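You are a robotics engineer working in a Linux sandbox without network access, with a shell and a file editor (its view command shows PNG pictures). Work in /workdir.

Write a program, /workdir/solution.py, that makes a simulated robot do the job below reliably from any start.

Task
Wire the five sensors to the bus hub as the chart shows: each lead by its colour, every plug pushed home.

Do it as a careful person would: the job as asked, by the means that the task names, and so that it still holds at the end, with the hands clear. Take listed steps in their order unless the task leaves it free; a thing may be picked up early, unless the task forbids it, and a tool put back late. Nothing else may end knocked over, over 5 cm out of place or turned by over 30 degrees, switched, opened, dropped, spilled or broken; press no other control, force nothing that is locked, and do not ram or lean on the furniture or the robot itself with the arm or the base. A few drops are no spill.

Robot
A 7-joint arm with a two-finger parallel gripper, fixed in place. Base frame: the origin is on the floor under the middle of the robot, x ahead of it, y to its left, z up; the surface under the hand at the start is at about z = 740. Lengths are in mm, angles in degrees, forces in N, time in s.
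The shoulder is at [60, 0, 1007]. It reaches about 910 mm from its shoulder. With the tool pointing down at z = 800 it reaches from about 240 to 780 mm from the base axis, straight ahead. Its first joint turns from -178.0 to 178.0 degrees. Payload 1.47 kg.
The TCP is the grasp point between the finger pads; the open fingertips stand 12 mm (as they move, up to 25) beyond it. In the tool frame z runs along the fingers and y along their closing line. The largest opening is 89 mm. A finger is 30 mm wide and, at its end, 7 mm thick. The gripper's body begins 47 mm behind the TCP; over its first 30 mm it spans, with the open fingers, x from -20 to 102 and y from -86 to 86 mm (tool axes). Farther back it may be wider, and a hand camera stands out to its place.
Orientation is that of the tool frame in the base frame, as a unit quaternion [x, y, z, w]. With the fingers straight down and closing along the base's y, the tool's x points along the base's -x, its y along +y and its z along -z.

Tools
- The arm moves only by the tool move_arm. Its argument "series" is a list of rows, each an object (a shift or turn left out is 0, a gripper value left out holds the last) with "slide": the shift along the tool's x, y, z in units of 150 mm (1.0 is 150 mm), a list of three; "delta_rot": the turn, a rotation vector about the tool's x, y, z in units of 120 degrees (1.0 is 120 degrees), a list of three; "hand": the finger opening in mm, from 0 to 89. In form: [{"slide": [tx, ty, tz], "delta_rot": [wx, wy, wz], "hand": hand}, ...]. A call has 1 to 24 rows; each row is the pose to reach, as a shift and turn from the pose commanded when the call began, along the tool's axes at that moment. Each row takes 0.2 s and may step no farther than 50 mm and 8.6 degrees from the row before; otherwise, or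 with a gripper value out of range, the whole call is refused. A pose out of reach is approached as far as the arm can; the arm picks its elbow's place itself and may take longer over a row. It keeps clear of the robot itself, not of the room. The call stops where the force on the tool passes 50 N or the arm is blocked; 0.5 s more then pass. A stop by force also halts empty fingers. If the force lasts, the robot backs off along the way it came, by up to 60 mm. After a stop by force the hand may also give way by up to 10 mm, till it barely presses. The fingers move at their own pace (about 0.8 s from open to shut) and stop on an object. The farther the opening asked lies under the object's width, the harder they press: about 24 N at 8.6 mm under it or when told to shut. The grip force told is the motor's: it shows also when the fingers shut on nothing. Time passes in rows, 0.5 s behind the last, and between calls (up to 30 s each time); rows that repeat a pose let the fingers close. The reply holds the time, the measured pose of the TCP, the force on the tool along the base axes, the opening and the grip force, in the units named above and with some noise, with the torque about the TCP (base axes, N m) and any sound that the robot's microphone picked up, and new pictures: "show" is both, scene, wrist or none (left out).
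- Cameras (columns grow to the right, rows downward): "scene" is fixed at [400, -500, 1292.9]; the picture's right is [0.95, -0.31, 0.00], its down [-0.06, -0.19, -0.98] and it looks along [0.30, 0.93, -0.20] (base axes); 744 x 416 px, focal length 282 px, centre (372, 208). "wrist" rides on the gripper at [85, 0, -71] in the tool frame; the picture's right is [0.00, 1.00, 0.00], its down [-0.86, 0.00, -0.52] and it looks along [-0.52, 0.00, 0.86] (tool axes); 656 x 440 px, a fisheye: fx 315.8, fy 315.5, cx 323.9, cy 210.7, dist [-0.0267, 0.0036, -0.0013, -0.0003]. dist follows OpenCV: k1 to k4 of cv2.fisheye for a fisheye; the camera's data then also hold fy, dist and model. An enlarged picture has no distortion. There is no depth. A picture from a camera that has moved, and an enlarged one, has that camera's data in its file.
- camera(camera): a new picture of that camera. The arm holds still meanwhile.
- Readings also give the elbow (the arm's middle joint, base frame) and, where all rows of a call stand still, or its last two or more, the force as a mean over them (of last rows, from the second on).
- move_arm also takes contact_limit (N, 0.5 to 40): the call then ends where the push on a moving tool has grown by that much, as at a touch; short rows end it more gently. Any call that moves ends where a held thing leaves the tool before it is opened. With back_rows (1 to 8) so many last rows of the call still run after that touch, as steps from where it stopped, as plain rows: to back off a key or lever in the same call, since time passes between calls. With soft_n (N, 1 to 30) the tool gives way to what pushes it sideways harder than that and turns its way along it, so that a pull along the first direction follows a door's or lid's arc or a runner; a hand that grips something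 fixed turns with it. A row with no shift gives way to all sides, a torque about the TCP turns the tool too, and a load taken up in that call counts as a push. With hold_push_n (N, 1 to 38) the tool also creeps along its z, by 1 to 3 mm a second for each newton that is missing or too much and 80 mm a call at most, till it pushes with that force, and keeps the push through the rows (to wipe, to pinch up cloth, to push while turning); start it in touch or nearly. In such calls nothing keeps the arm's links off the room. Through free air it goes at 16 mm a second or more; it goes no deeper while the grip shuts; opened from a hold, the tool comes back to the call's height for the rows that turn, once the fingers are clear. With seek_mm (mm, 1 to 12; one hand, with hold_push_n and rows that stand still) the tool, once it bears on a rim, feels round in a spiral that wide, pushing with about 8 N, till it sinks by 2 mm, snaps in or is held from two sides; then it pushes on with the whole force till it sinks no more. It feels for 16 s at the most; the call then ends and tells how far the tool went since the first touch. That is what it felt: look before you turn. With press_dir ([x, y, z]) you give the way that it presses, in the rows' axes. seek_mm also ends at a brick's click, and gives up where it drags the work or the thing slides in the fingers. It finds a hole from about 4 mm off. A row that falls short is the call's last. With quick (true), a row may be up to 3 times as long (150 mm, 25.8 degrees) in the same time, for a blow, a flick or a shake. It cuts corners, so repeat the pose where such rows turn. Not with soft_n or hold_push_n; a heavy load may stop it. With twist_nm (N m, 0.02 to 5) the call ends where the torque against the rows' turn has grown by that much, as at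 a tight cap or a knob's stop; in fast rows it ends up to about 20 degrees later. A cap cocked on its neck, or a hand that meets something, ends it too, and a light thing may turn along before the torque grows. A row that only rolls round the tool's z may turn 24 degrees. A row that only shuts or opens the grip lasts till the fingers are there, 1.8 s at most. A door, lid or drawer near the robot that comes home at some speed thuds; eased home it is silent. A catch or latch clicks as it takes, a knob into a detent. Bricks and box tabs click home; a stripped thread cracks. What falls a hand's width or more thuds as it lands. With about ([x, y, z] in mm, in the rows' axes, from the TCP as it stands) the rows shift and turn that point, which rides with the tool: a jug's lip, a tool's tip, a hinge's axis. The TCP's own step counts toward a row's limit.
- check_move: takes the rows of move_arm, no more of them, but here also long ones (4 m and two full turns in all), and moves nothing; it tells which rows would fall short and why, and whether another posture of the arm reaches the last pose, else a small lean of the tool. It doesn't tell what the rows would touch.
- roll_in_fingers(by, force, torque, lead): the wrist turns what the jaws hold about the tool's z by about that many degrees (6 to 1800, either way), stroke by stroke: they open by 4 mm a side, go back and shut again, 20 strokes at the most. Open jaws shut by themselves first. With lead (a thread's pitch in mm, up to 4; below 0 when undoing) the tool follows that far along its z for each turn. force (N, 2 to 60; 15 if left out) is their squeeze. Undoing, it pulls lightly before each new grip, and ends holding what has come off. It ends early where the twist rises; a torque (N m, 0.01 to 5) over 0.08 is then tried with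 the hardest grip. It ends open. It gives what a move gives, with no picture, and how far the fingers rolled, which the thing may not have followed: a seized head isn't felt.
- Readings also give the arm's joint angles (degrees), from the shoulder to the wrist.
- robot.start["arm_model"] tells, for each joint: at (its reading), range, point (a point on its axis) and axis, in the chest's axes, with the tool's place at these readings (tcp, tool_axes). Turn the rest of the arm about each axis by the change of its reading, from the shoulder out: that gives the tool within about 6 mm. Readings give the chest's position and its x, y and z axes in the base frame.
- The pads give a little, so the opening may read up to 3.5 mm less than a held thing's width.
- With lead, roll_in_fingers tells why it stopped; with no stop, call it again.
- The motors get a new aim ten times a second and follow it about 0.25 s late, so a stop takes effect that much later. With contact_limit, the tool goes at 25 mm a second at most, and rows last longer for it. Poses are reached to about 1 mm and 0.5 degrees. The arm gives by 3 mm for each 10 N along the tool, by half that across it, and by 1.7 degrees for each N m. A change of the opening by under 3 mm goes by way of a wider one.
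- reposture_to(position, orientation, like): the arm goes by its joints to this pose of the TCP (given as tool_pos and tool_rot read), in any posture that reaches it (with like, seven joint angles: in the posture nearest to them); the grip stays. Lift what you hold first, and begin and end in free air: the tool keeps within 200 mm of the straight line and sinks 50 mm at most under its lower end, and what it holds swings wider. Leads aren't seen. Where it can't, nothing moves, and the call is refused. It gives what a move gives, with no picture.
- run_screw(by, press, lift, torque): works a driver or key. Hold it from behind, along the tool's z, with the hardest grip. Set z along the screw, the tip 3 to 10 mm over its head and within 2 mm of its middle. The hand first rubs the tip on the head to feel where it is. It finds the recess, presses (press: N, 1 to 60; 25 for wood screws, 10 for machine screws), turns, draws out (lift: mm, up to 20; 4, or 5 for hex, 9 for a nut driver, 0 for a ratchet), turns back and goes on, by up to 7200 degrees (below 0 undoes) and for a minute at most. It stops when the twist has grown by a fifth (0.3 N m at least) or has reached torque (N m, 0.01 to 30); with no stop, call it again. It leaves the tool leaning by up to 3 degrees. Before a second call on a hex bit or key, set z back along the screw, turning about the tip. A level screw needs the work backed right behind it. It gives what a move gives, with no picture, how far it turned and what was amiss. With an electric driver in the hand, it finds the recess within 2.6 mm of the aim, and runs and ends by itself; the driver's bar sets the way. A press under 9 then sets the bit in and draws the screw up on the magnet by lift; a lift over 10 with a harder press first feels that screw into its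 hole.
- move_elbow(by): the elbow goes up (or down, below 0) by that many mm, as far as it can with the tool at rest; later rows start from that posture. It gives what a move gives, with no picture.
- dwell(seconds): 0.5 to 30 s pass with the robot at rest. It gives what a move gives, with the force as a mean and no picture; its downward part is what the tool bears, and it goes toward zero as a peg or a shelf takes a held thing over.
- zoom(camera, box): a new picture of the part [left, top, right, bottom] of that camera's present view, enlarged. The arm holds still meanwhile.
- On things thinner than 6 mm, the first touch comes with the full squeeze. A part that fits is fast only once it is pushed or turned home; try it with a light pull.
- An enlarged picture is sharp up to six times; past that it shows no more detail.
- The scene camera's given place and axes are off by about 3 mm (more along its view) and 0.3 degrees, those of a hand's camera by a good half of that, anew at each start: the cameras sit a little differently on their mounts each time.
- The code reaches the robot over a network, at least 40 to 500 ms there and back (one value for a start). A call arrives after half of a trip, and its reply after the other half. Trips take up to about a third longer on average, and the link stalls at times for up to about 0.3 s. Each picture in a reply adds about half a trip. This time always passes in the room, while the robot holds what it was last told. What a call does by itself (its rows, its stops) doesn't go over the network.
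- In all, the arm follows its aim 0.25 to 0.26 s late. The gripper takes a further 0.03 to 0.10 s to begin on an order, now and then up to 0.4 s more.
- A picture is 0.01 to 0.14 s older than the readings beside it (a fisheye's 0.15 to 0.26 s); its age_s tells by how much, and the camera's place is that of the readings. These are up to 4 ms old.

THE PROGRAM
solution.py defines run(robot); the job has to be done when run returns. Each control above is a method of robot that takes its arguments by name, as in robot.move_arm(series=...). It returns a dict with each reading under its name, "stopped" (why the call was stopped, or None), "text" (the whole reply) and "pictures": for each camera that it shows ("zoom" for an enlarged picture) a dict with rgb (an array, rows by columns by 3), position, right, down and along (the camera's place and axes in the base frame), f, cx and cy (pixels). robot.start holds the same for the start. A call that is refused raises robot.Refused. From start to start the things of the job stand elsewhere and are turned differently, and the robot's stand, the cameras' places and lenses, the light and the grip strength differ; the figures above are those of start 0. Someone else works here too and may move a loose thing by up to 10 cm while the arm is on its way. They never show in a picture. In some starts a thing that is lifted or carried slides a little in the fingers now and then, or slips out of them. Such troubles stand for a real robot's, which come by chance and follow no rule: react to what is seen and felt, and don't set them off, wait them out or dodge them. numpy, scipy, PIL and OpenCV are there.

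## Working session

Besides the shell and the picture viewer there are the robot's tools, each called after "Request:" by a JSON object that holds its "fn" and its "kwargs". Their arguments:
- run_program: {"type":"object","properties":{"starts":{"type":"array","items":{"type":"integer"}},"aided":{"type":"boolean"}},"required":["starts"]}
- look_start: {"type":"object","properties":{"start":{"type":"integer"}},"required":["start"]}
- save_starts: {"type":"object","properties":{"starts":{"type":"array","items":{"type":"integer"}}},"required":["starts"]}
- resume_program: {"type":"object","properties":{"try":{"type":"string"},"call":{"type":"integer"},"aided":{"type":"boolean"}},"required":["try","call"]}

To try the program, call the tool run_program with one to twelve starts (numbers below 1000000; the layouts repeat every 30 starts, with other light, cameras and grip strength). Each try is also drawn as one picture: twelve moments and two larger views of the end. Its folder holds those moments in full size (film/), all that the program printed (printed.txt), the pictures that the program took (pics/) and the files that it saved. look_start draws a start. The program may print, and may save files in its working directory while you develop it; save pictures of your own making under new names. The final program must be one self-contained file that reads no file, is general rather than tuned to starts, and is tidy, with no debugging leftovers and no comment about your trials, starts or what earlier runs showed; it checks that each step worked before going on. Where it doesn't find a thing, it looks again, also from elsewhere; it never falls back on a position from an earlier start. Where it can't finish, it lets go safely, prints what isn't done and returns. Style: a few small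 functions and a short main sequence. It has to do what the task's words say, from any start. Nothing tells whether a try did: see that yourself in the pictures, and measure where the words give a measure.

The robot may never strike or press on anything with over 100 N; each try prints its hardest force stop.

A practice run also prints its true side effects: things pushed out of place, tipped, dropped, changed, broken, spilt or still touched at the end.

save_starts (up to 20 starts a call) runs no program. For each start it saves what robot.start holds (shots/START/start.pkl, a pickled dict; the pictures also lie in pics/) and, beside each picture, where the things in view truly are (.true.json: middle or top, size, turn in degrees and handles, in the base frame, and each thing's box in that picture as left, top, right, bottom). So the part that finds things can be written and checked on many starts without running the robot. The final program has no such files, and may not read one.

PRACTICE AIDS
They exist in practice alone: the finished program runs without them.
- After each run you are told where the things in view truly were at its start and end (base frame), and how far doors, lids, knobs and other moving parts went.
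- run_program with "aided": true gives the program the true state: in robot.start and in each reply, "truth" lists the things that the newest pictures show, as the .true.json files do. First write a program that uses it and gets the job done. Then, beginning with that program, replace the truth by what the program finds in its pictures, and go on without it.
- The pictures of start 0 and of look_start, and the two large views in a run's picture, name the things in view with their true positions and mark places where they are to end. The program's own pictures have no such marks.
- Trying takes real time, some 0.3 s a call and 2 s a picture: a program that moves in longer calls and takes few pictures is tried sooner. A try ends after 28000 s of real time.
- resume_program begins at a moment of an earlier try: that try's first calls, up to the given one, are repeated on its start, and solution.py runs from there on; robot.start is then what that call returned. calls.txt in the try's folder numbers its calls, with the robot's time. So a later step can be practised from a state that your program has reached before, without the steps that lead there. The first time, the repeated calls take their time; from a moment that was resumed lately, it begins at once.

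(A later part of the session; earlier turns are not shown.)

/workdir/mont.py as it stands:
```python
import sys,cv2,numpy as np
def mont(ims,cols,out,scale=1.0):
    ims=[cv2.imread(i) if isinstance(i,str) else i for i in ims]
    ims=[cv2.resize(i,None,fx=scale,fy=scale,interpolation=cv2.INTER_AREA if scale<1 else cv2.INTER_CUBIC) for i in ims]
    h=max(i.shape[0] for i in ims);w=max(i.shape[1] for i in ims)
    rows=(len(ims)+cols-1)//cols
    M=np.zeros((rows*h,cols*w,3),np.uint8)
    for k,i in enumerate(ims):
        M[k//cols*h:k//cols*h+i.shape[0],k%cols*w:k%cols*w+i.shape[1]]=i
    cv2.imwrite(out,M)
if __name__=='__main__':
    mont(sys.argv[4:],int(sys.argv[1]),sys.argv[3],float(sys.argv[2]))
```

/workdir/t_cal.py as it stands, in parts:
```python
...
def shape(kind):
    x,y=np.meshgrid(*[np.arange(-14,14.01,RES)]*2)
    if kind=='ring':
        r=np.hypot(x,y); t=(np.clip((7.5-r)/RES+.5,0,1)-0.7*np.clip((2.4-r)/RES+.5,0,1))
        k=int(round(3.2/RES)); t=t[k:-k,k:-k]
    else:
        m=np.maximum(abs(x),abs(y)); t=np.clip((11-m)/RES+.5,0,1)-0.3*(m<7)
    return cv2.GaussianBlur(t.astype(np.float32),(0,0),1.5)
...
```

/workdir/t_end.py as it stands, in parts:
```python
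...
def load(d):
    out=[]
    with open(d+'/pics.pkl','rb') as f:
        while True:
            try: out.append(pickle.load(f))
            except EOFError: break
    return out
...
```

```bash
cd /workdir && cat src/10_head* src/20_arm* && cat src/40_see*
```

```text
"""Wire the five sensors to the bus hub as the chart behind the rail shows.

The hand's camera finds the rail, reads the chart and looks the bench over. Leads that lie in each
other's way are lifted apart by their bends; then each plug is gripped and pushed in until it snaps.
"""
from collections import namedtuple

import cv2
import numpy as np
from scipy import ndimage
from scipy.optimize import least_squares
from scipy.spatial.transform import Rotation as Rot

UP = np.array([0.0, 0.0, 1.0])
SHOULDER = np.array([60.0, 0.0, 1007.0])
NOMINAL_BENCH = 740.0

# The rail: each port's place along it from port 3, and the heights over the bench (mm).
PORTS = dict(zip("AB12345CDE", (-220, -150, -70, -35, 0, 35, 70, 150, 220, 290)))
PORT_HEIGHT, LABEL_HEIGHT, LABEL_BACK = 32.0, 55.9, 17.2

# A place on the bench is a complex number: along the rail + 1j * out from it. The bench's near right corner:
BENCH_EDGE = 388 + 333j

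# A plug: a square body with a pin. Its place is the middle of the body's front face.
BODY_WIDTH, BODY_LENGTH, PIN_LENGTH = 12.0, 28.0, 14.0
HUES = {"red": 27, "yellow": 85, "green": 177, "blue": 241}
COLOURS = (*HUES, "black")

# A cable: its width, its length from a plug to the bend, and each colour's darkness, redness and yellowness.
CABLE_WIDTH, LEG = 3.0, 215.0
CABLE_LOOKS = np.array([(0.55, 0.42, 0.25), (0.28, 0.09, 0.37), (0.46, -0.23, 0.08),
                        (0.45, -0.09, -0.32), (0.85, 0.02, 0.05)])

# The chart draws the rail to scale; the middle of the row of wires under its boxes, by the rail.
CHART_WIRES, CHART_LEAN, CHART_SCALE = (35, -161, 202), 28, 0.68

# The fingers, nearly shut: how far they stand beyond the TCP, half their width, and two openings.
FINGER_REACH, FINGER_HALF = 24.5, 15.0
AJAR, NARROW = 22.0, 15.0
CAMERA_MOUNT = np.array([85.0, 0.0, -71.0])

# From where the bench is looked over: along the rail, out from it, and the hand's turn.
SURVEY_VIEWS = ((180, 150, 180), (-110, 150, 180), (-110, 290, 180), (180, 290, 180),
                (35, 190, 180), (-270, 200, 200), (320, 200, 160))

# Limits: steps in all, misses with a plug before its lead is lifted, lifts of a lead before the others go first.
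MOST_MOVES, MOST_MISSES, MOST_LIFTS = 40, 4, 6


def ahead(heading):
    return np.array([np.cos(np.radians(heading)), np.sin(np.radians(heading)), 0.0])


def rightward(heading):
    return ahead(heading - 90)


def heading_of(vector):
    return np.degrees(np.arctan2(vector[1], vector[0]))


def wrap(angle):
    return (angle + 180) % 360 - 180


def tool_axes(heading, pitch=0.0):
    """Fingers down with the camera facing along heading; pitch leans the fingertips forward."""
    down = np.column_stack([-ahead(heading), -rightward(heading), -UP])
    return Rot.from_rotvec(rightward(heading) * pitch, degrees=True).as_matrix() @ down


# ---------------------------------------------------------------- camera geometry

def camera_axes(cam):
    return np.array([cam["right"], cam["down"], cam["along"]], float)


def remounted(cam, error):
    """The picture with its camera shifted (mm) and turned (degrees) in the camera's own axes."""
    axes = camera_axes(cam)
    right, down, along = Rot.from_rotvec(error[3:], degrees=True).as_matrix() @ axes
    return dict(cam, position=cam["position"] + error[:3] @ axes, right=right, down=down, along=along)


def project(cam, points):
    x, y, z = np.moveaxis((np.asarray(points, float) - cam["position"]) @ camera_axes(cam).T, -1, 0)
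    if cam.get("model") == "fisheye":
        radius = np.hypot(x, y) + 1e-9
        angle = np.arctan2(radius, z)
        scale = angle * np.polyval([*cam["dist"][::-1], 1], angle ** 2) / radius
    else:
        scale = 1 / np.maximum(z, 1e-3)
    return np.stack([cam["cx"] + cam["f"] * x * scale, cam["cy"] + cam.get("fy", cam["f"]) * y * scale], -1)


def grid(origin, across, up, xs, ys):
    return origin + xs[None, :, None] * across + ys[:, None, None] * up


def sample(cam, image, points):
    """The image's values at a grid of points in the room."""
    uv = project(cam, points).astype(np.float32)
    return cv2.remap(image, uv[..., 0], uv[..., 1], cv2.INTER_LINEAR, borderMode=cv2.BORDER_REPLICATE)


def unhidden(cam, points):
    """Whether points show in a whole hand picture, clear of its rim and of the open gripper."""
    u, v = np.moveaxis(project(cam, points) - [cam["cx"], cam["cy"]], -1, 0)
    return (v > 4 - cam["cy"]) & (np.hypot(u, v) < 305) & ((v < 22) | (v < 110) & (abs(u) > 175))


def log_grey(cam):
    return np.log(cam["rgb"].mean(2).astype(np.float32) + 25)


def blur(image, sigma):
    return cv2.GaussianBlur(np.asarray(image, np.float32), (0, 0), sigma)


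# ---------------------------------------------------------------- the arm

class Arm:
    """Moves the tool to poses in the base frame and takes pictures with the hand's camera."""

    def __init__(self, robot):
        self.robot = robot
        self.mount_error = np.zeros(6)
        self.heard = ""
        self.note(robot.start)

    def note(self, reply):
        self.reply = reply
        self.pos = np.array(reply["tool_pos"], float)
        self.axes = Rot.from_quat(reply["tool_rot"]).as_matrix()
        self.force = np.array(reply.get("mean force", reply["ft_force"]), float)
        self.opening = reply["opening"]
        sounds = " ".join(line for line in reply["text"].splitlines() if line.startswith("heard"))
        self.heard += sounds
        if "thud" in sounds:
            print("Something was heard to fall.")
        dbg_reply(self)  #DBG

    def rows(self, poses, step):
        """Rows that lead from the present pose through the poses along straight lines."""
        rows, pos, axes = [], self.pos, self.axes
        for next_pos, next_axes in poses:
            spin = Rot.from_matrix(axes.T @ next_axes).as_rotvec()
            count = int(max(np.linalg.norm(next_pos - pos) / step, np.degrees(np.linalg.norm(spin)) / 8)) + 1
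            for part in np.arange(1, count + 1) / count:
                slide = self.axes.T @ (pos + part * (next_pos - pos) - self.pos)
                turn = (Rot.from_matrix(self.axes.T @ axes) * Rot.from_rotvec(part * spin)).as_rotvec(degrees=True)
                rows.append({"slide": (slide / 150).tolist(), "delta_rot": (turn / 120).tolist()})
            pos, axes = next_pos, next_axes
        return rows

    def follow(self, poses, hand=None, step=45.0, **options):
        """Straight moves through the poses; true unless they were stopped."""
        for _ in range(6):
            rows = self.rows(poses, step)
            series = [row if hand is None else dict(row, hand=hand) for row in (rows + rows[-1:])[:24]]
            self.note(self.robot.move_arm(series=series, **options))
            if self.reply["stopped"] or len(rows) < 24:
                break
            poses = poses[-1:]
        return not self.reply["stopped"]

    def go(self, pos, axes=None, **options):
        return self.follow([(pos, self.axes if axes is None else axes)], **options)

    def settle(self, pos, axes, within):
        """Correct the pose until the readings agree with it."""
        for _ in range(4):
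            turn = np.degrees(Rot.from_matrix(self.axes.T @ axes).magnitude())
            if np.linalg.norm(pos - self.pos) < within and turn < within:
                break
            self.go(pos, axes)

    def grip(self, opening):
        self.note(self.robot.move_arm(series=[{"hand": opening}] * 2))

    def look(self):
        self.note(self.robot.dwell(seconds=0.5))
        return remounted(self.robot.camera(camera="wrist")["pictures"]["wrist"], self.mount_error)

    def zoom(self, cam, middle, half):
        """An enlarged picture of the part of the present view about a pixel."""
        size = np.array(cam["rgb"].shape[1::-1])
        middle = np.clip(middle, half, size - half)
        box = np.r_[middle - half, middle + half].astype(int).tolist()
        return remounted(self.robot.zoom(camera="wrist", box=box)["pictures"]["zoom"], self.mount_error)

    def travel(self, pos, axes):
        """Take the empty hand through free air to a pose, by the joints and with the elbow up; true if it does."""
        bearing = heading_of(pos - SHOULDER)
        like = [bearing, 20, 0, 100, 0, 65, wrap(bearing - heading_of(axes[:, 1]) + 270)]
        try:
            self.note(self.robot.reposture_to(position=pos.tolist(), like=like,
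                                              orientation=Rot.from_matrix(axes).as_quat().tolist()))
        except self.robot.Refused:
            dbg('refused')  #DBG
            return False
        return not self.reply["stopped"]

Arm.look = (lambda f: lambda s: dbg_pic(s, f(s)))(Arm.look); Arm.zoom = (lambda f: lambda s, *a: dbg_pic(s, f(s, *a)))(Arm.zoom)  #DBG

def wrist_allows(pos, heading):
    """The hand's heading, turned a little where the last joint would be at its end."""
    twist = wrap(heading - heading_of(pos - SHOULDER))
    return heading + np.copysign(max(0, 10 - abs(twist)), twist)


def view_over(arm, point, heading):
    """A picture from 200 mm straight above a point, with the hand turned another way if need be."""
    for turn in (0, 45, -45):
        axes = tool_axes(wrist_allows(point, heading + turn), -12)
        if arm.travel(point + 200 * UP - axes @ CAMERA_MOUNT, axes):
            break
    return arm.look()


def stretch(pos, axes):
    """How far the wrist is from the shoulder."""
    return np.linalg.norm(pos - 247 * axes[:, 2] - SHOULDER)

# ---------------------------------------------------------------- colours, the chart and the plugs

Plug = namedtuple("Plug", "score middle heading")


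def colour_maps(cam, distance):
    """How strongly each pixel shows each colour (0 to 1), against the pale ground about so far away."""
    image = np.log(blur(cam["rgb"], 0.6) + 12)
    span = int(20 * cam["f"] / distance) * 2 + 1
    ground = cv2.morphologyEx(blur(image, 1), cv2.MORPH_CLOSE, np.ones((span, span)))
    red, green, blue = np.moveaxis(image - ground, -1, 0)
    chroma = (red - green) + 1j * ((red + green) / 2 - blue)
    maps = {}
    for colour, hue in HUES.items():
        turned = chroma * np.exp(-1j * np.radians(hue))
        maps[colour] = turned.real - 1.2 * abs(turned.imag) - 0.05
    maps["black"] = -(red + green + blue) / 3 - 0.2 - 3 * np.maximum(np.max(list(maps.values()), 0) - 0.08, 0)
    return {colour: np.clip(shown / 0.55, 0, 1).astype(np.float32) for colour, shown in maps.items()}


def edge_map(cam):
    """Where a picture has sharp edges (0 to 1): things, but not their soft shadows."""
    image = np.log(blur(cam["rgb"], 0.8) + 12)
    return np.clip((cv2.morphologyEx(image, cv2.MORPH_GRADIENT, np.ones((3, 3))).max(2) - 0.14) / 0.15, 0, 1)


def chart_wires(cam, rail):
    """Each colour's two ports, left one first, by the wires under the chart's boxes; None if unclear."""
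    up = UP * np.cos(np.radians(CHART_LEAN)) + rail.inward * np.sin(np.radians(CHART_LEAN))
    row = rail.at(*CHART_WIRES)
    maps = colour_maps(cam, np.linalg.norm(row - cam["position"]))
    maps["black"] *= 0.5
    places = CHART_SCALE * (np.array(list(PORTS.values())) - CHART_WIRES[0])
    strips = [grid(row, rail.along, up, places + shift, np.arange(-5, 6.0)) for shift in np.arange(-12, 12.5, 0.5)]
    wires = np.array([[sample(cam, maps[colour], strip).mean(0) for colour in COLOURS] for strip in strips])
    wires = ndimage.maximum_filter1d(wires, 5, axis=0)[wires.sum((1, 2)).argmax()]
    dbg('wires', np.sort(wires, 0)[-1].min(), np.sort(wires, 0)[-2].max())  #DBG
    chart = [[port for port, shown in zip(PORTS, wires.T) if shown.argmax() == lead and shown.max() > 0.25]
             for lead in range(len(COLOURS))]
    return chart if all(sorted(map(str.isdigit, ports)) == [False, True] for ports in chart) else None


def read_chart(arm, rail):
    """Read the chart, from other places as long as it is unclear."""
    for pose in ((35, 80, 290, 0, 55), (35, 110, 260, 0, 65), (35, 50, 320, 0, 45)):
        cam = view_from(arm, rail, *pose)
        middle = project(cam, rail.at(*CHART_WIRES))
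        chart = chart_wires(arm.zoom(cam, middle, (185, 70)), rail) or chart_wires(cam, rail)
        if chart:
            return chart
    return None


def plug_outline(x, y, smear):
    """A plug's picture about its body's middle (x to its right, y to its pin), with its top shifted by smear."""
    inside = np.maximum(abs(x) - np.interp(y, (-26, -14), (2, 4)), y)
    for part in (-1, -0.5, 0, 0.5, 1):
        body = np.maximum(abs(x - part * smear[0]) - BODY_WIDTH / 2, abs(y - part * smear[1]) - BODY_LENGTH / 2)
        inside = np.minimum(inside, body)
    return np.clip(0.5 - inside / 1.5, 0, 1).astype(np.float32)


def match_plug(cam, shown, middle, headings, reach, res, part=(-42, 32)):
    """The best fit of (a part of) a plug's outline to a colour map, within reach of middle."""
    xs, ys = np.arange(-13, 13.1, res), np.arange(part[0], part[1] + 0.1, res)
    steps = np.arange(-reach, reach + 0.1, res)
    sight = middle - cam["position"]
    best = Plug(0.0, middle, headings[0])
    for heading in headings:
        across, forward = rightward(heading), ahead(heading)
        outline = plug_outline(*np.meshgrid(xs, ys), np.array([across, forward]) @ sight / sight[2] * BODY_WIDTH / 2)
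        points = grid(middle, across, forward, xs[0] - reach + res * np.arange(len(xs) + len(steps) - 1),
                      ys[0] - reach + res * np.arange(len(ys) + len(steps) - 1))
        patch = sample(cam, shown, points)
        _, score, _, (i, j) = cv2.minMaxLoc(cv2.matchTemplate(patch, outline, cv2.TM_CCOEFF_NORMED))
        if score > best.score and np.average(patch[j:j + len(ys), i:i + len(xs)], weights=outline) > 0.25:
            best = Plug(score, middle + steps[i] * across + steps[j] * forward, heading)
    return best


def paint_out(cam, shown, middle, heading, size):
    """Clear a box in the room, of this length, width and height, from a colour map."""
    corners = (np.array(list(np.ndindex(2, 2, 2))) - 0.5) * size @ [ahead(heading), rightward(heading), UP]
    cv2.fillConvexPoly(shown, cv2.convexHull(project(cam, middle + corners).round().astype(np.int32)), 0)


def trace_cable(cam, shown, plug, steps):
    """Points along a plug's cable in steps of 8 mm, each with the heading toward the plug."""
    point, heading, trace = plug.middle - 26 * ahead(plug.heading) - 2 * UP, plug.heading, []
    for _ in range(steps):
        turns = np.arange(-21, 22, 3)
        rays = point - np.array([ahead(heading + turn) for turn in turns])[:, None] * np.arange(4, 17, 2)[:, None]
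        best = np.argmax(sample(cam, shown, rays).mean(1) - abs(turns) / 150)
        point, heading = rays[best, 2], heading + 0.7 * turns[best]
        trace.append((point, heading))
    return trace


def doubt(cam, shown, plug):
    """How much less a match is worth for being no wider than a cable, or for having no cable."""
    flanks = grid(plug.middle, rightward(plug.heading), ahead(plug.heading),
                  np.array([-4.5, 4.5]), np.arange(-11, 12.0))
    across = np.array([point + np.outer([-7, 0, 7], rightward(heading))
                       for point, heading in trace_cable(cam, shown, plug, 9)])
    left, cable, right = sample(cam, shown, across).T
    return (max(0.45 - sample(cam, shown, flanks).mean(0).min(), 0)
            + 1.5 * np.clip(0.2 - np.median(cable - np.minimum(left, right)), 0, 0.2))


def loose_plugs(cam, shown, rail, region, res):
    """The plugs of one colour map that lie on the bench in a region (left, right, near, far)."""
    shown, found = shown.copy(), []
    for along in range(-250, 330, 20):
        paint_out(cam, shown, rail.at(along, -45, 28), rail.heading, (92, 22, 58))
        paint_out(cam, shown, rail.at(along, 0, 2), rail.heading, (18, 22, 4))
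    points = grid(rail.at(0, 0, BODY_WIDTH / 2), rail.along, -rail.inward,
                  np.arange(*region[:2], 2.0), np.arange(*region[2:], 2.0))
    open_view = unhidden(cam, points)
    for _ in range(8):
        bulk = blur(sample(cam, shown, points) * open_view, 2.8)
        if bulk.max() < 0.3:
            break
        peak = points[np.unravel_index(bulk.argmax(), bulk.shape)]
        plug = match_plug(cam, shown, peak, np.arange(0, 360, 12), 9, 1.5)
        plug = match_plug(cam, shown, plug.middle, plug.heading + np.arange(-9, 9.1, 3), 9, 1.0)
        plug = match_plug(cam, shown, plug.middle, plug.heading + np.arange(-3, 3.1, 1), 2, res)
        plug = plug._replace(score=plug.score - doubt(cam, shown, plug))
        if plug.score > 0.62:
            found.append(plug)
            paint_out(cam, shown, plug.middle, plug.heading, (BODY_LENGTH, BODY_WIDTH, BODY_WIDTH - 2))
        else:
            open_view &= np.linalg.norm(points - peak, axis=-1) > 14
    return found


def plug_at_port(cam, colour, rail, port):
    """How far the plug in a port stands out from home, by its body's sharp rear edge; None if there is none."""
    middle = rail.at(PORTS[port], BODY_LENGTH / 2 + 5, PORT_HEIGHT)
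    plug = match_plug(cam, colour_maps(cam, 190)[colour], middle, [rail.heading], 8, 0.5, part=(-32, -4))
    along, out, _ = rail.local(plug.middle)
    if plug.score < 0.65 or abs(along - PORTS[port]) > 3:
        dbg('port', port, plug.score, along - PORTS[port], 99.0)  #DBG
        return None
    gaps = out - BODY_LENGTH / 2 + np.arange(-8, 5, 0.25)
    rear = rail.at(along, BODY_LENGTH, PORT_HEIGHT + BODY_WIDTH / 2)
    flanks = grid(rear, rail.along, -rail.inward, np.array([-5, -4.5, 4.5, 5]), gaps)
    light = sample(cam, np.log(blur(cam["rgb"].min(2), 0.6) + 12), flanks).mean(1)
    dbg('port', port, plug.score, along - PORTS[port], gaps[np.gradient(light).argmax()])  #DBG
    return gaps[np.gradient(light).argmax()]


def distinct(plugs):
    """The plugs, best match first, each only once."""
    kept = []
    for plug in sorted(plugs, key=lambda plug: -plug.score):
        if all(np.linalg.norm(plug.middle - other.middle) > 10 for other in kept):
            kept.append(plug)
    return kept
```

```bash
cd /workdir && cat > t_l2.py <<'E'
import sys,glob,cv2,numpy as np
from mont import mont
d=sys.argv[1]; n=int(sys.argv[2])
f=sorted(glob.glob('runs/'+d+'/pics/*wrist.png'),key=lambda s:int(s.split('/')[-1].split('_')[0]))[-n:]
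ims=[]
for a in f:
    im=cv2.imread(a)[10:210,180:470]; im=cv2.resize(im,None,fx=2,fy=2,interpolation=cv2.INTER_CUBIC)
    cv2.putText(im,a.split('/')[-1],(4,390),0,0.8,(255,0,0),2); ims.append(im)
mont(ims,3,'v/a.png',1.0)
E
python t_l2.py 025_start45014 12
```

```text
(no output)
```

View /workdir/v/a.png

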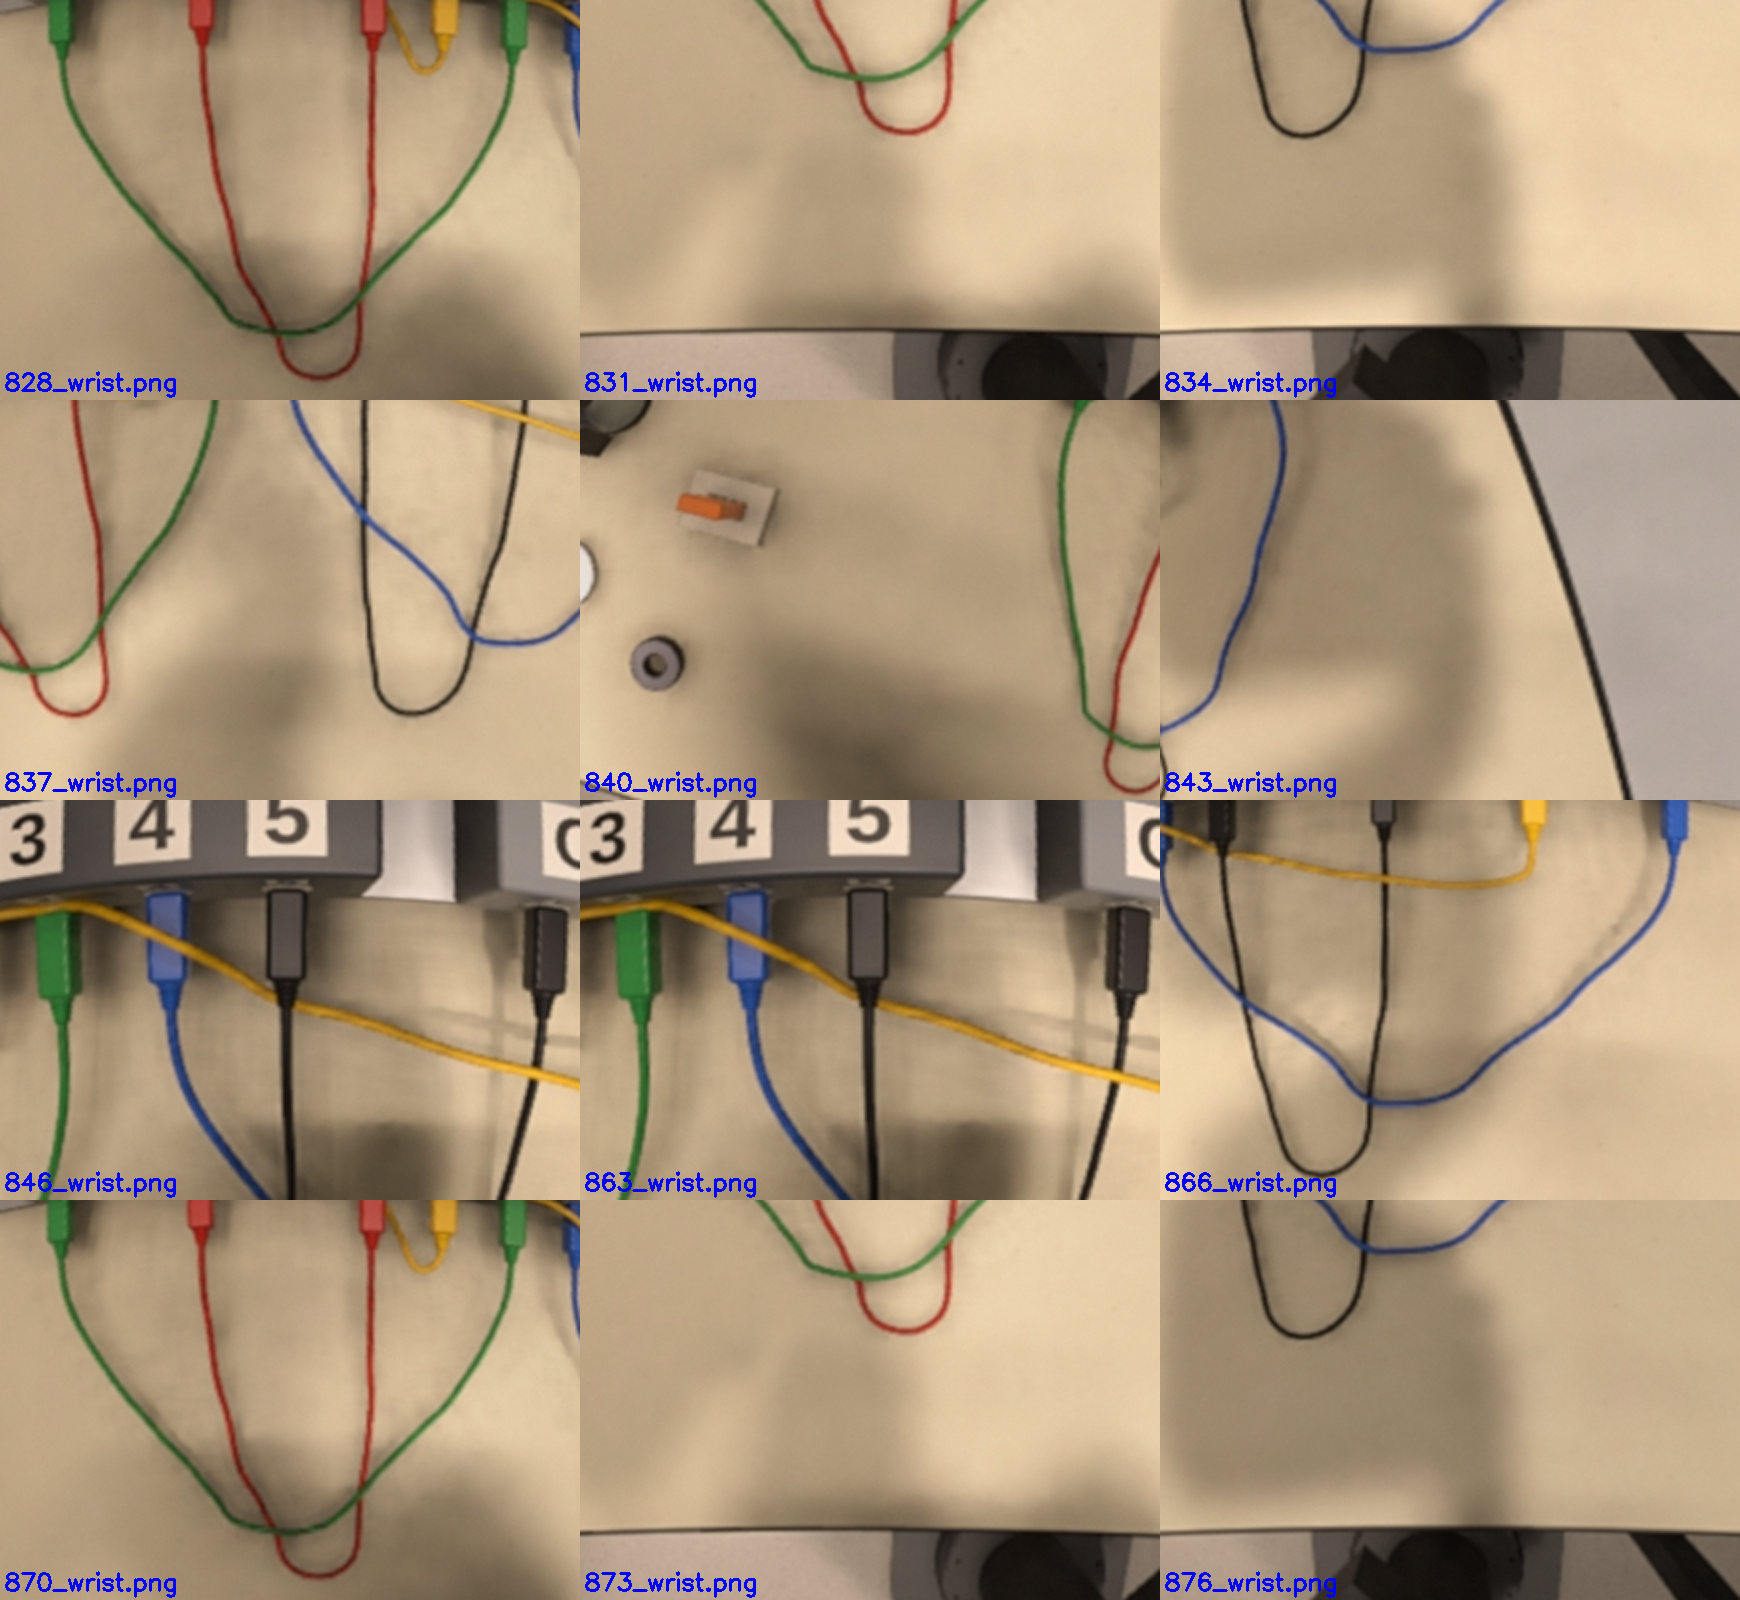

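```bash
cd /workdir && cat > t_l3.py <<'E'
import sys,glob,cv2,json,numpy as np
from mont import mont
d=sys.argv[1]
f=sorted(glob.glob('runs/'+d+'/pics/*wrist.json'),key=lambda s:int(s.split('/')[-1].split('_')[0]))
for a in f:
    j=json.load(open(a)); 
    print(a.split('/')[-1][:3], np.round(j['position']).astype(int).tolist(), end=' | ')
E
python t_l3.py 025_start45014
```

```text
000 [-35, 358, 1114] | 002 [-35, 358, 1114] | 006 [-32, 377, 1121] | 010 [238, 412, 1081] | 013 [184, 488, 921] | 017 [194, 394, 909] | 020 [330, 387, 930] | 024 [470, 499, 968] | 027 [325, 636, 968] | 031 [226, 405, 1002] | 037 [410, 384, 1079] | 041 [207, 589, 1078] | 044 [107, 491, 1079] | 048 [312, 285, 1079] | 052 [228, 222, 942] | 072 [411, 385, 1079] | 075 [206, 590, 1078] | 079 [106, 491, 1079] | 082 [312, 286, 1079] | 086 [227, 219, 942] | 113 [410, 383, 1078] | 116 [206, 588, 1079] | 119 [107, 490, 1078] | 123 [312, 286, 1079] | 126 [280, 458, 1079] | 129 [35, 682, 1079] | 133 [358, 475, 946] | 156 [410, 384, 1079] | 159 [322, 504, 946] | 187 [411, 384, 1078] | 190 [206, 588, 1078] | 193 [107, 491, 1079] | 197 [312, 286, 1079] | 200 [280, 457, 1078] | 203 [36, 682, 1079] | 207 [320, 210, 942] | 226 [410, 384, 1078] | 229 [207, 589, 1078] | 232 [106, 490, 1079] | 235 [312, 285, 1079] | 239 [280, 457, 1079] | 242 [35, 682, 1079] | 245 [386, 344, 946] | 270 [410, 384, 1079] | 273 [421, 298, 946] | 296 [410, 385, 1079] | 299 [206, 588, 1079] | 302 [108, 489, 1078] | 305 [311, 285, 1079] | 308 [279, 459, 1079] | 311 [35, 684, 1079] | 315 [178, 414, 942] | 336 [410, 384, 1079] | 339 [208, 588, 1078] | 342 [107, 491, 1079] | 345 [312, 286, 1078] | 348 [280, 457, 1078] | 351 [36, 683, 1078] | 355 [212, 562, 947] | 367 [410, 385, 1078] | 370 [206, 589, 1078] | 373 [107, 490, 1078] | 376 [311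, 285, 1078] | 379 [280, 457, 1079] | 383 [35, 683, 1079] | 386 [212, 651, 960] | 389 [268, 594, 961] | 392 [139, 360, 942] | 410 [410, 384, 1078] | 414 [208, 588, 1078] | 417 [106, 491, 1079] | 420 [312, 286, 1078] | 423 [280, 459, 1079] | 426 [35, 684, 1079] | 429 [226, 467, 947] | 459 [410, 383, 1079] | 462 [206, 589, 1079] | 465 [246, 511, 947] | 493 [410, 385, 1079] | 496 [206, 589, 1079] | 499 [106, 491, 1079] | 502 [312, 286, 1078] | 505 [280, 457, 1079] | 508 [36, 682, 1078] | 511 [490, 227, 1079] | 514 [268, 594, 960] | 532 [268, 595, 960] | 535 [410, 384, 1078] | 538 [208, 589, 1079] | 541 [106, 491, 1080] | 544 [312, 286, 1079] | 547 [280, 459, 1079] | 551 [36, 682, 1079] | 554 [94, 649, 946] | 601 [410, 385, 1078] | 604 [207, 588, 1079] | 607 [107, 490, 1079] | 610 [312, 285, 1079] | 613 [280, 457, 1079] | 616 [35, 682, 1079] | 619 [160, 701, 961] | 622 [317, 545, 961] | 626 [92, 648, 946] | 650 [410, 384, 1078] | 653 [206, 589, 1078] | 656 [41, 671, 946] | 676 [411, 384, 1078] | 679 [206, 589, 1079] | 682 [107, 490, 1079] | 685 [312, 285, 1078] | 688 [437, 294, 946] | 714 [410, 384, 1079] | 717 [492, 252, 946] | 740 [211, 653, 960] | 743 [268, 595, 960] | 757 [268, 594, 960] | 760 [292, 570, 960] | 763 [472, 390, 960] | 766 [162, 700, 960] | 769 [318, 545, 960] | 772 [342, 520, 960] | 775 [521, 341, 960] | 779 [367, 496, 960] | 794 [366, 496, 960] | 797 [422, 439, 960] | 800 [410, 384, 1079] | 803 [207, 588, 1078] | 806 [106, 491, 1079] | 809 [312, 286, 1079] | 812 [280, 458, 1079] | 815 [35, 682, 1078] | 818 [490, 228, 1078] | 822 [377, 484, 946] | 825 [410, 384, 1078] | 828 [207, 589, 1079] | 831 [107, 490, 1079] | 834 [312, 286, 1079] | 837 [280, 460, 1079] | 840 [36, 682, 1079] | 843 [490, 228, 1079] | 846 [367, 496, 961] | 863 [367, 496, 960] | 866 [411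, 384, 1079] | 870 [207, 588, 1079] | 873 [106, 491, 1079] | 876 [312, 286, 1079] | 
```

View /workdir/runs/025_start45014/film.png

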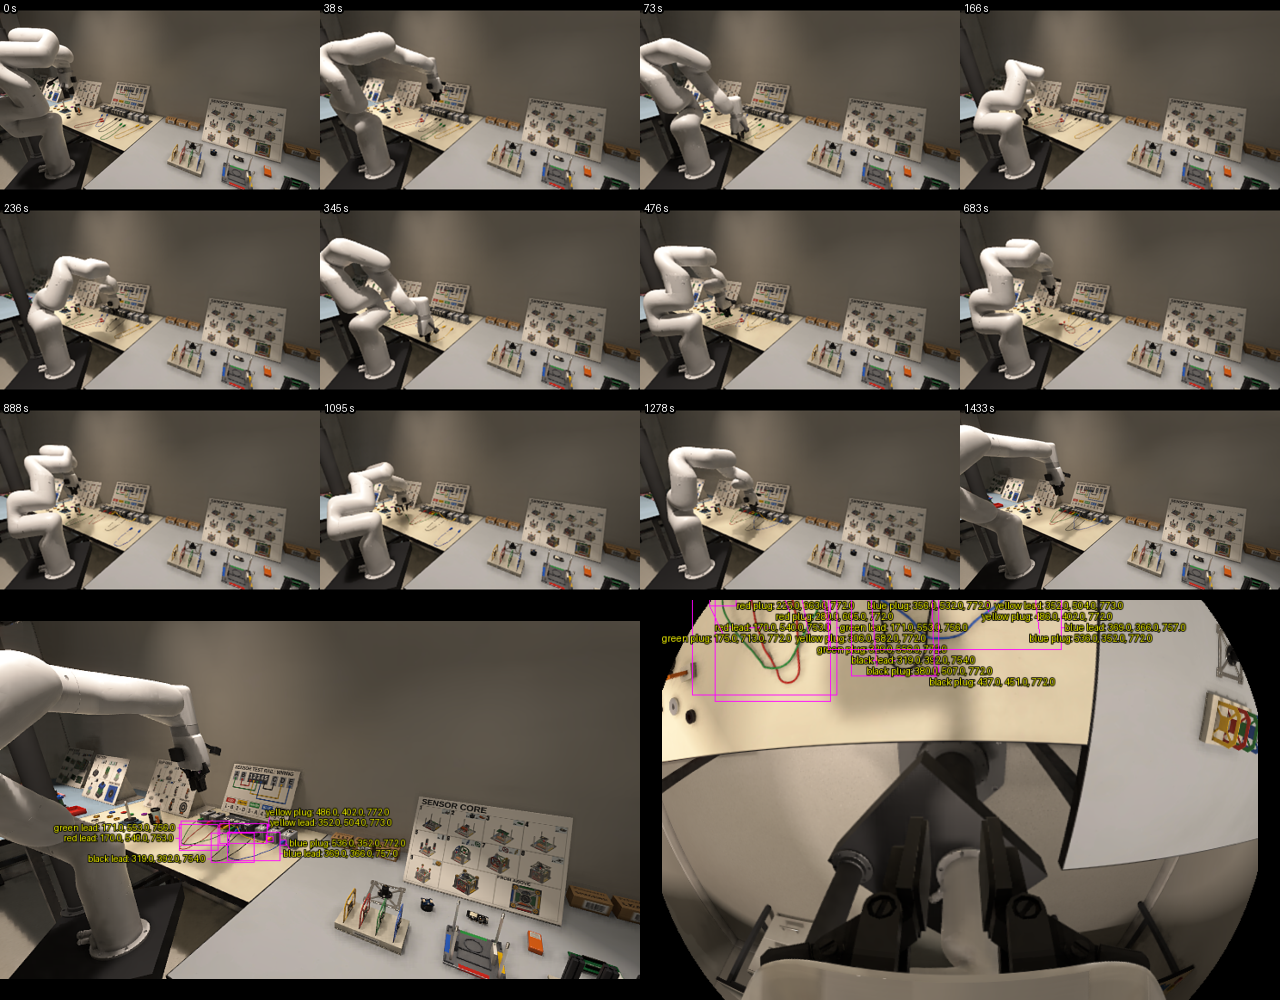

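```bash
cd /workdir && cat > t_l4.py <<'E'
import sys,glob,cv2,numpy as np
from mont import mont
d=sys.argv[1]; mode=sys.argv[2]
ims=[]
for n in sys.argv[3:]:
    im=cv2.imread(f'runs/{d}/pics/{n}_wrist.png')
    if mode=='p': im=cv2.resize(im[10:210,180:470],None,fx=2,fy=2,interpolation=cv2.INTER_CUBIC)
    else: im=cv2.resize(im[0:260,30:620],None,fx=1.45,fy=1.45,interpolation=cv2.INTER_CUBIC)
    cv2.putText(im,n,(4,im.shape[0]-10),0,0.8,(255,0,0),2); ims.append(im)
mont(ims,3 if mode=='p' else 2,sys.argv[0][:0]+'v/%s.png'%mode,1.0)
E
python t_l4.py 025_start45014 p 386 389 514 532 622 743 757 760 769; python t_l4.py 025_start45014 s 226 229 296 299 336 339 367 370
```

```text
(no output)
```

View /workdir/v/p.png

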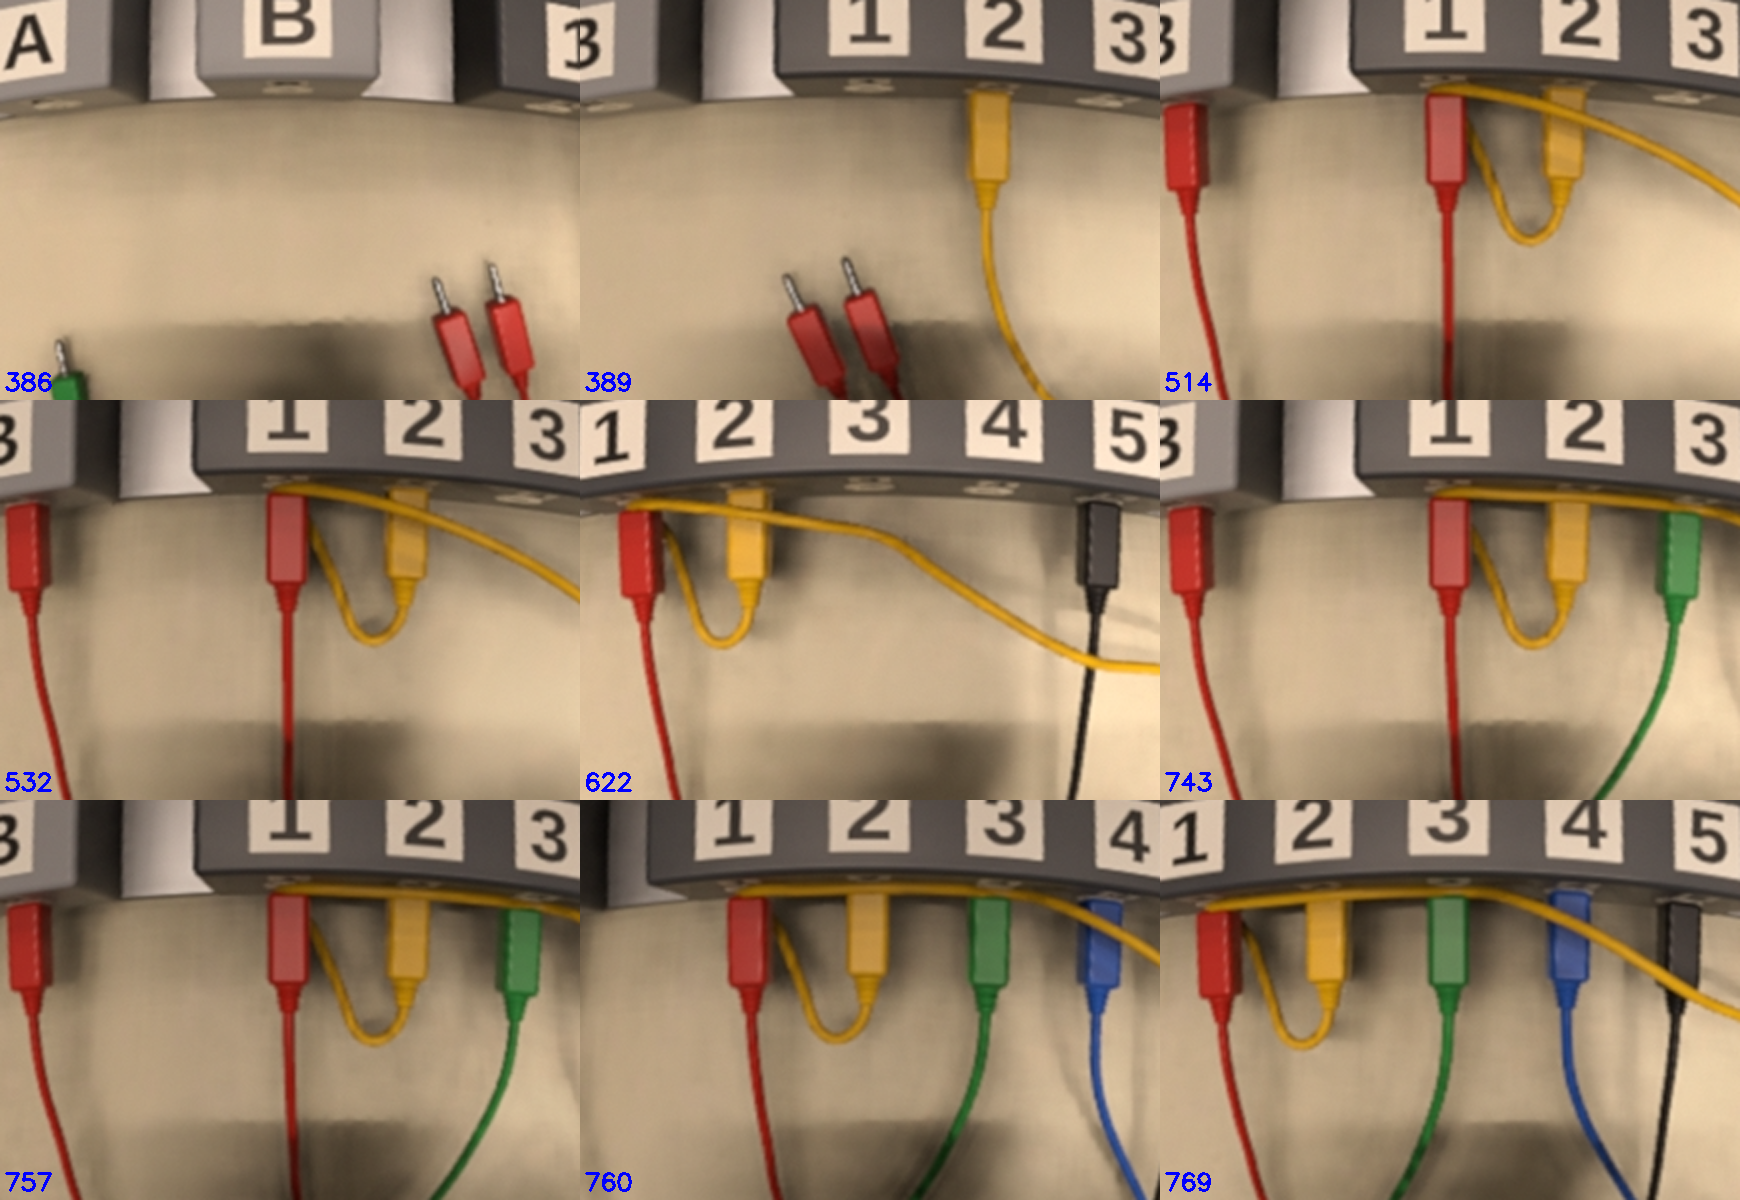

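View /workdir/v/s.png

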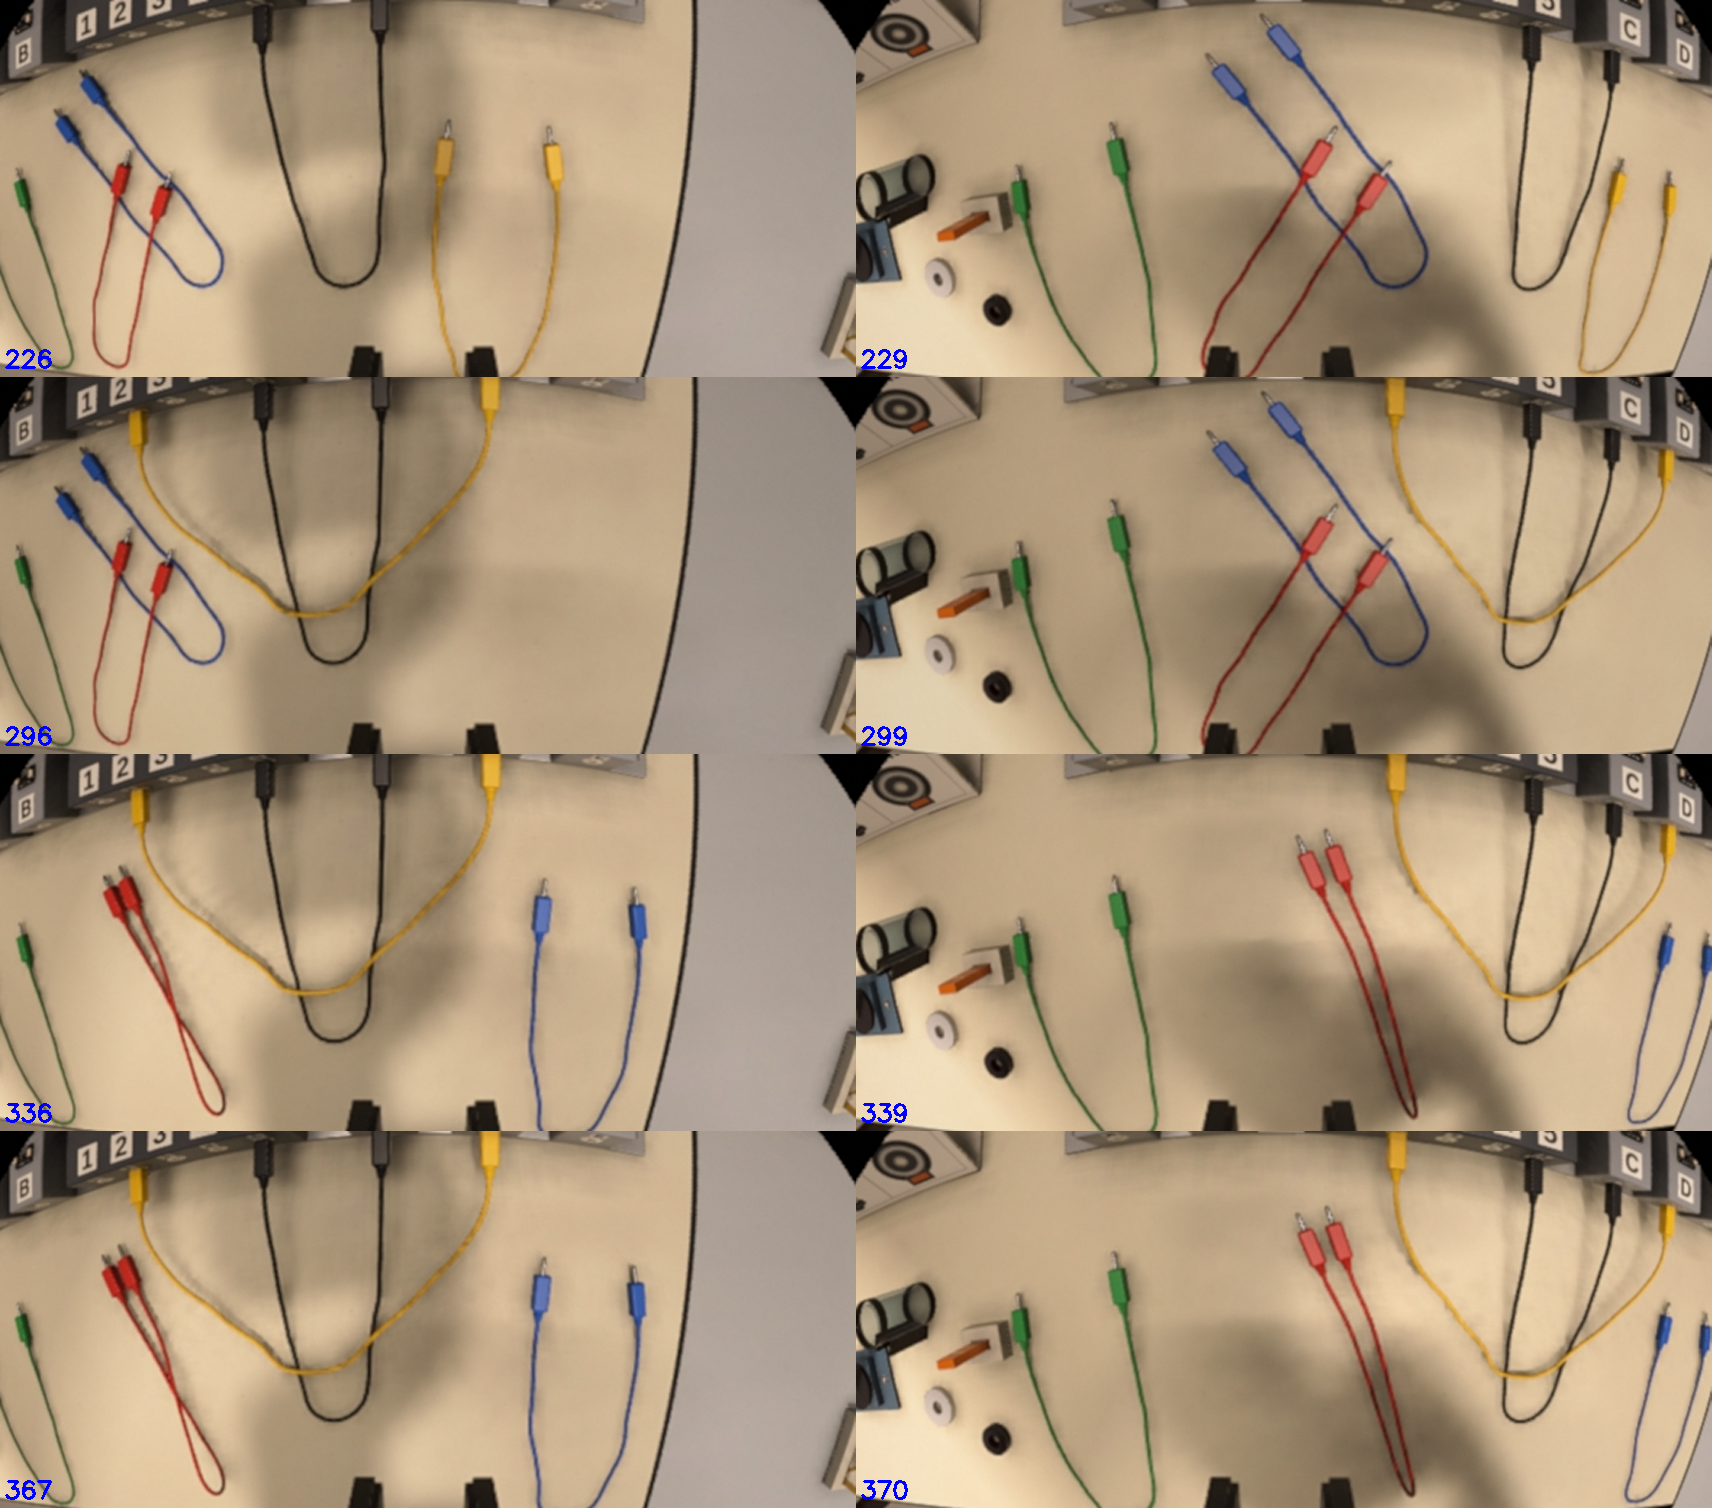

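```bash
cd /workdir && python t_l4.py 025_start45014 s 414 429 462 465 493 496 653 679; awk 'NR>=395 && NR<=500' runs/025_start45014/calls.txt | tr '\n' ';'
```

```text
395 720.6 s move_arm;396 728.2 s move_arm;397 729.2 s move_arm;398 730.1 s move_arm;399 732.5 s move_arm;400 733.6 s move_arm;401 734.8 s move_arm;402 736.4 s move_arm;403 740.2 s move_arm;404 741.1 s move_arm;405 742.3 s move_arm;406 743.2 s move_arm;407 744.4 s move_arm;408 746.3 s move_arm;409 747.3 s move_arm;410 748.4 s move_arm;411 750.0 s move_arm;412 751.8 s reposture_to;413 752.8 s dwell;414 752.9 s camera;415 754.5 s reposture_to;416 755.6 s dwell;417 755.6 s camera;418 757.2 s reposture_to;419 758.2 s dwell;420 758.3 s camera;421 759.7 s move_arm;422 760.6 s move_arm;423 762.8 s move_arm;424 763.7 s move_arm;425 765.7 s move_arm;426 766.8 s move_arm;427 770.1 s move_arm;428 773.4 s move_arm;429 774.3 s move_arm;430 776.7 s move_arm;431 777.8 s move_arm;432 779.0 s move_arm;433 780.7 s move_arm;434 782.5 s move_arm;435 799.4 s move_arm;436 800.4 s move_arm;437 801.9 s move_arm;438 802.9 s move_arm;439 804.1 s move_arm;440 805.1 s move_arm;441 806.4 s move_arm;442 808.0 s move_arm;443 808.9 s move_arm;444 811.3 s reposture_to;445 812.3 s dwell;446 812.4 s camera;447 814.3 s reposture_to;448 815.3 s dwell;449 815.4 s camera;450 816.9 s reposture_to;451 817.9 s dwell;452 818.0 s camera;453 819.8 s reposture_to;454 820.9 s dwell;455 820.9 s camera;456 823.2 s reposture_to;457 824.2 s dwell;458 824.3 s camera;459 826.1 s reposture_to;460 827.1 s dwell;461 827.1 s camera;462 829.5 s reposture_to;463 830.6 s dwell;464 830.6 s camera;465 832.4 s reposture_to;466 833.4 s dwell;467 833.5 s camera;468 835.7 s move_arm;469 836.6 s move_arm;470 838.8 s move_arm;471 839.7 s move_arm;472 840.7 s move_arm;473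 841.6 s move_arm;474 842.6 s move_arm;475 844.5 s move_arm;476 845.7 s move_arm;477 847.0 s move_arm;478 864.0 s move_arm;479 864.9 s move_arm;480 866.5 s move_arm;481 868.0 s move_arm;482 869.2 s reposture_to;483 870.3 s dwell;484 870.3 s camera;485 872.0 s reposture_to;486 873.0 s dwell;487 873.1 s camera;488 875.6 s reposture_to;489 876.6 s dwell;490 876.7 s camera;491 878.9 s reposture_to;492 880.0 s dwell;493 880.0 s camera;494 881.8 s reposture_to;495 882.9 s dwell;496 882.9 s camera;497 884.5 s reposture_to;498 885.6 s dwell;499 885.6 s camera;500 888.2 s reposture_to;
```

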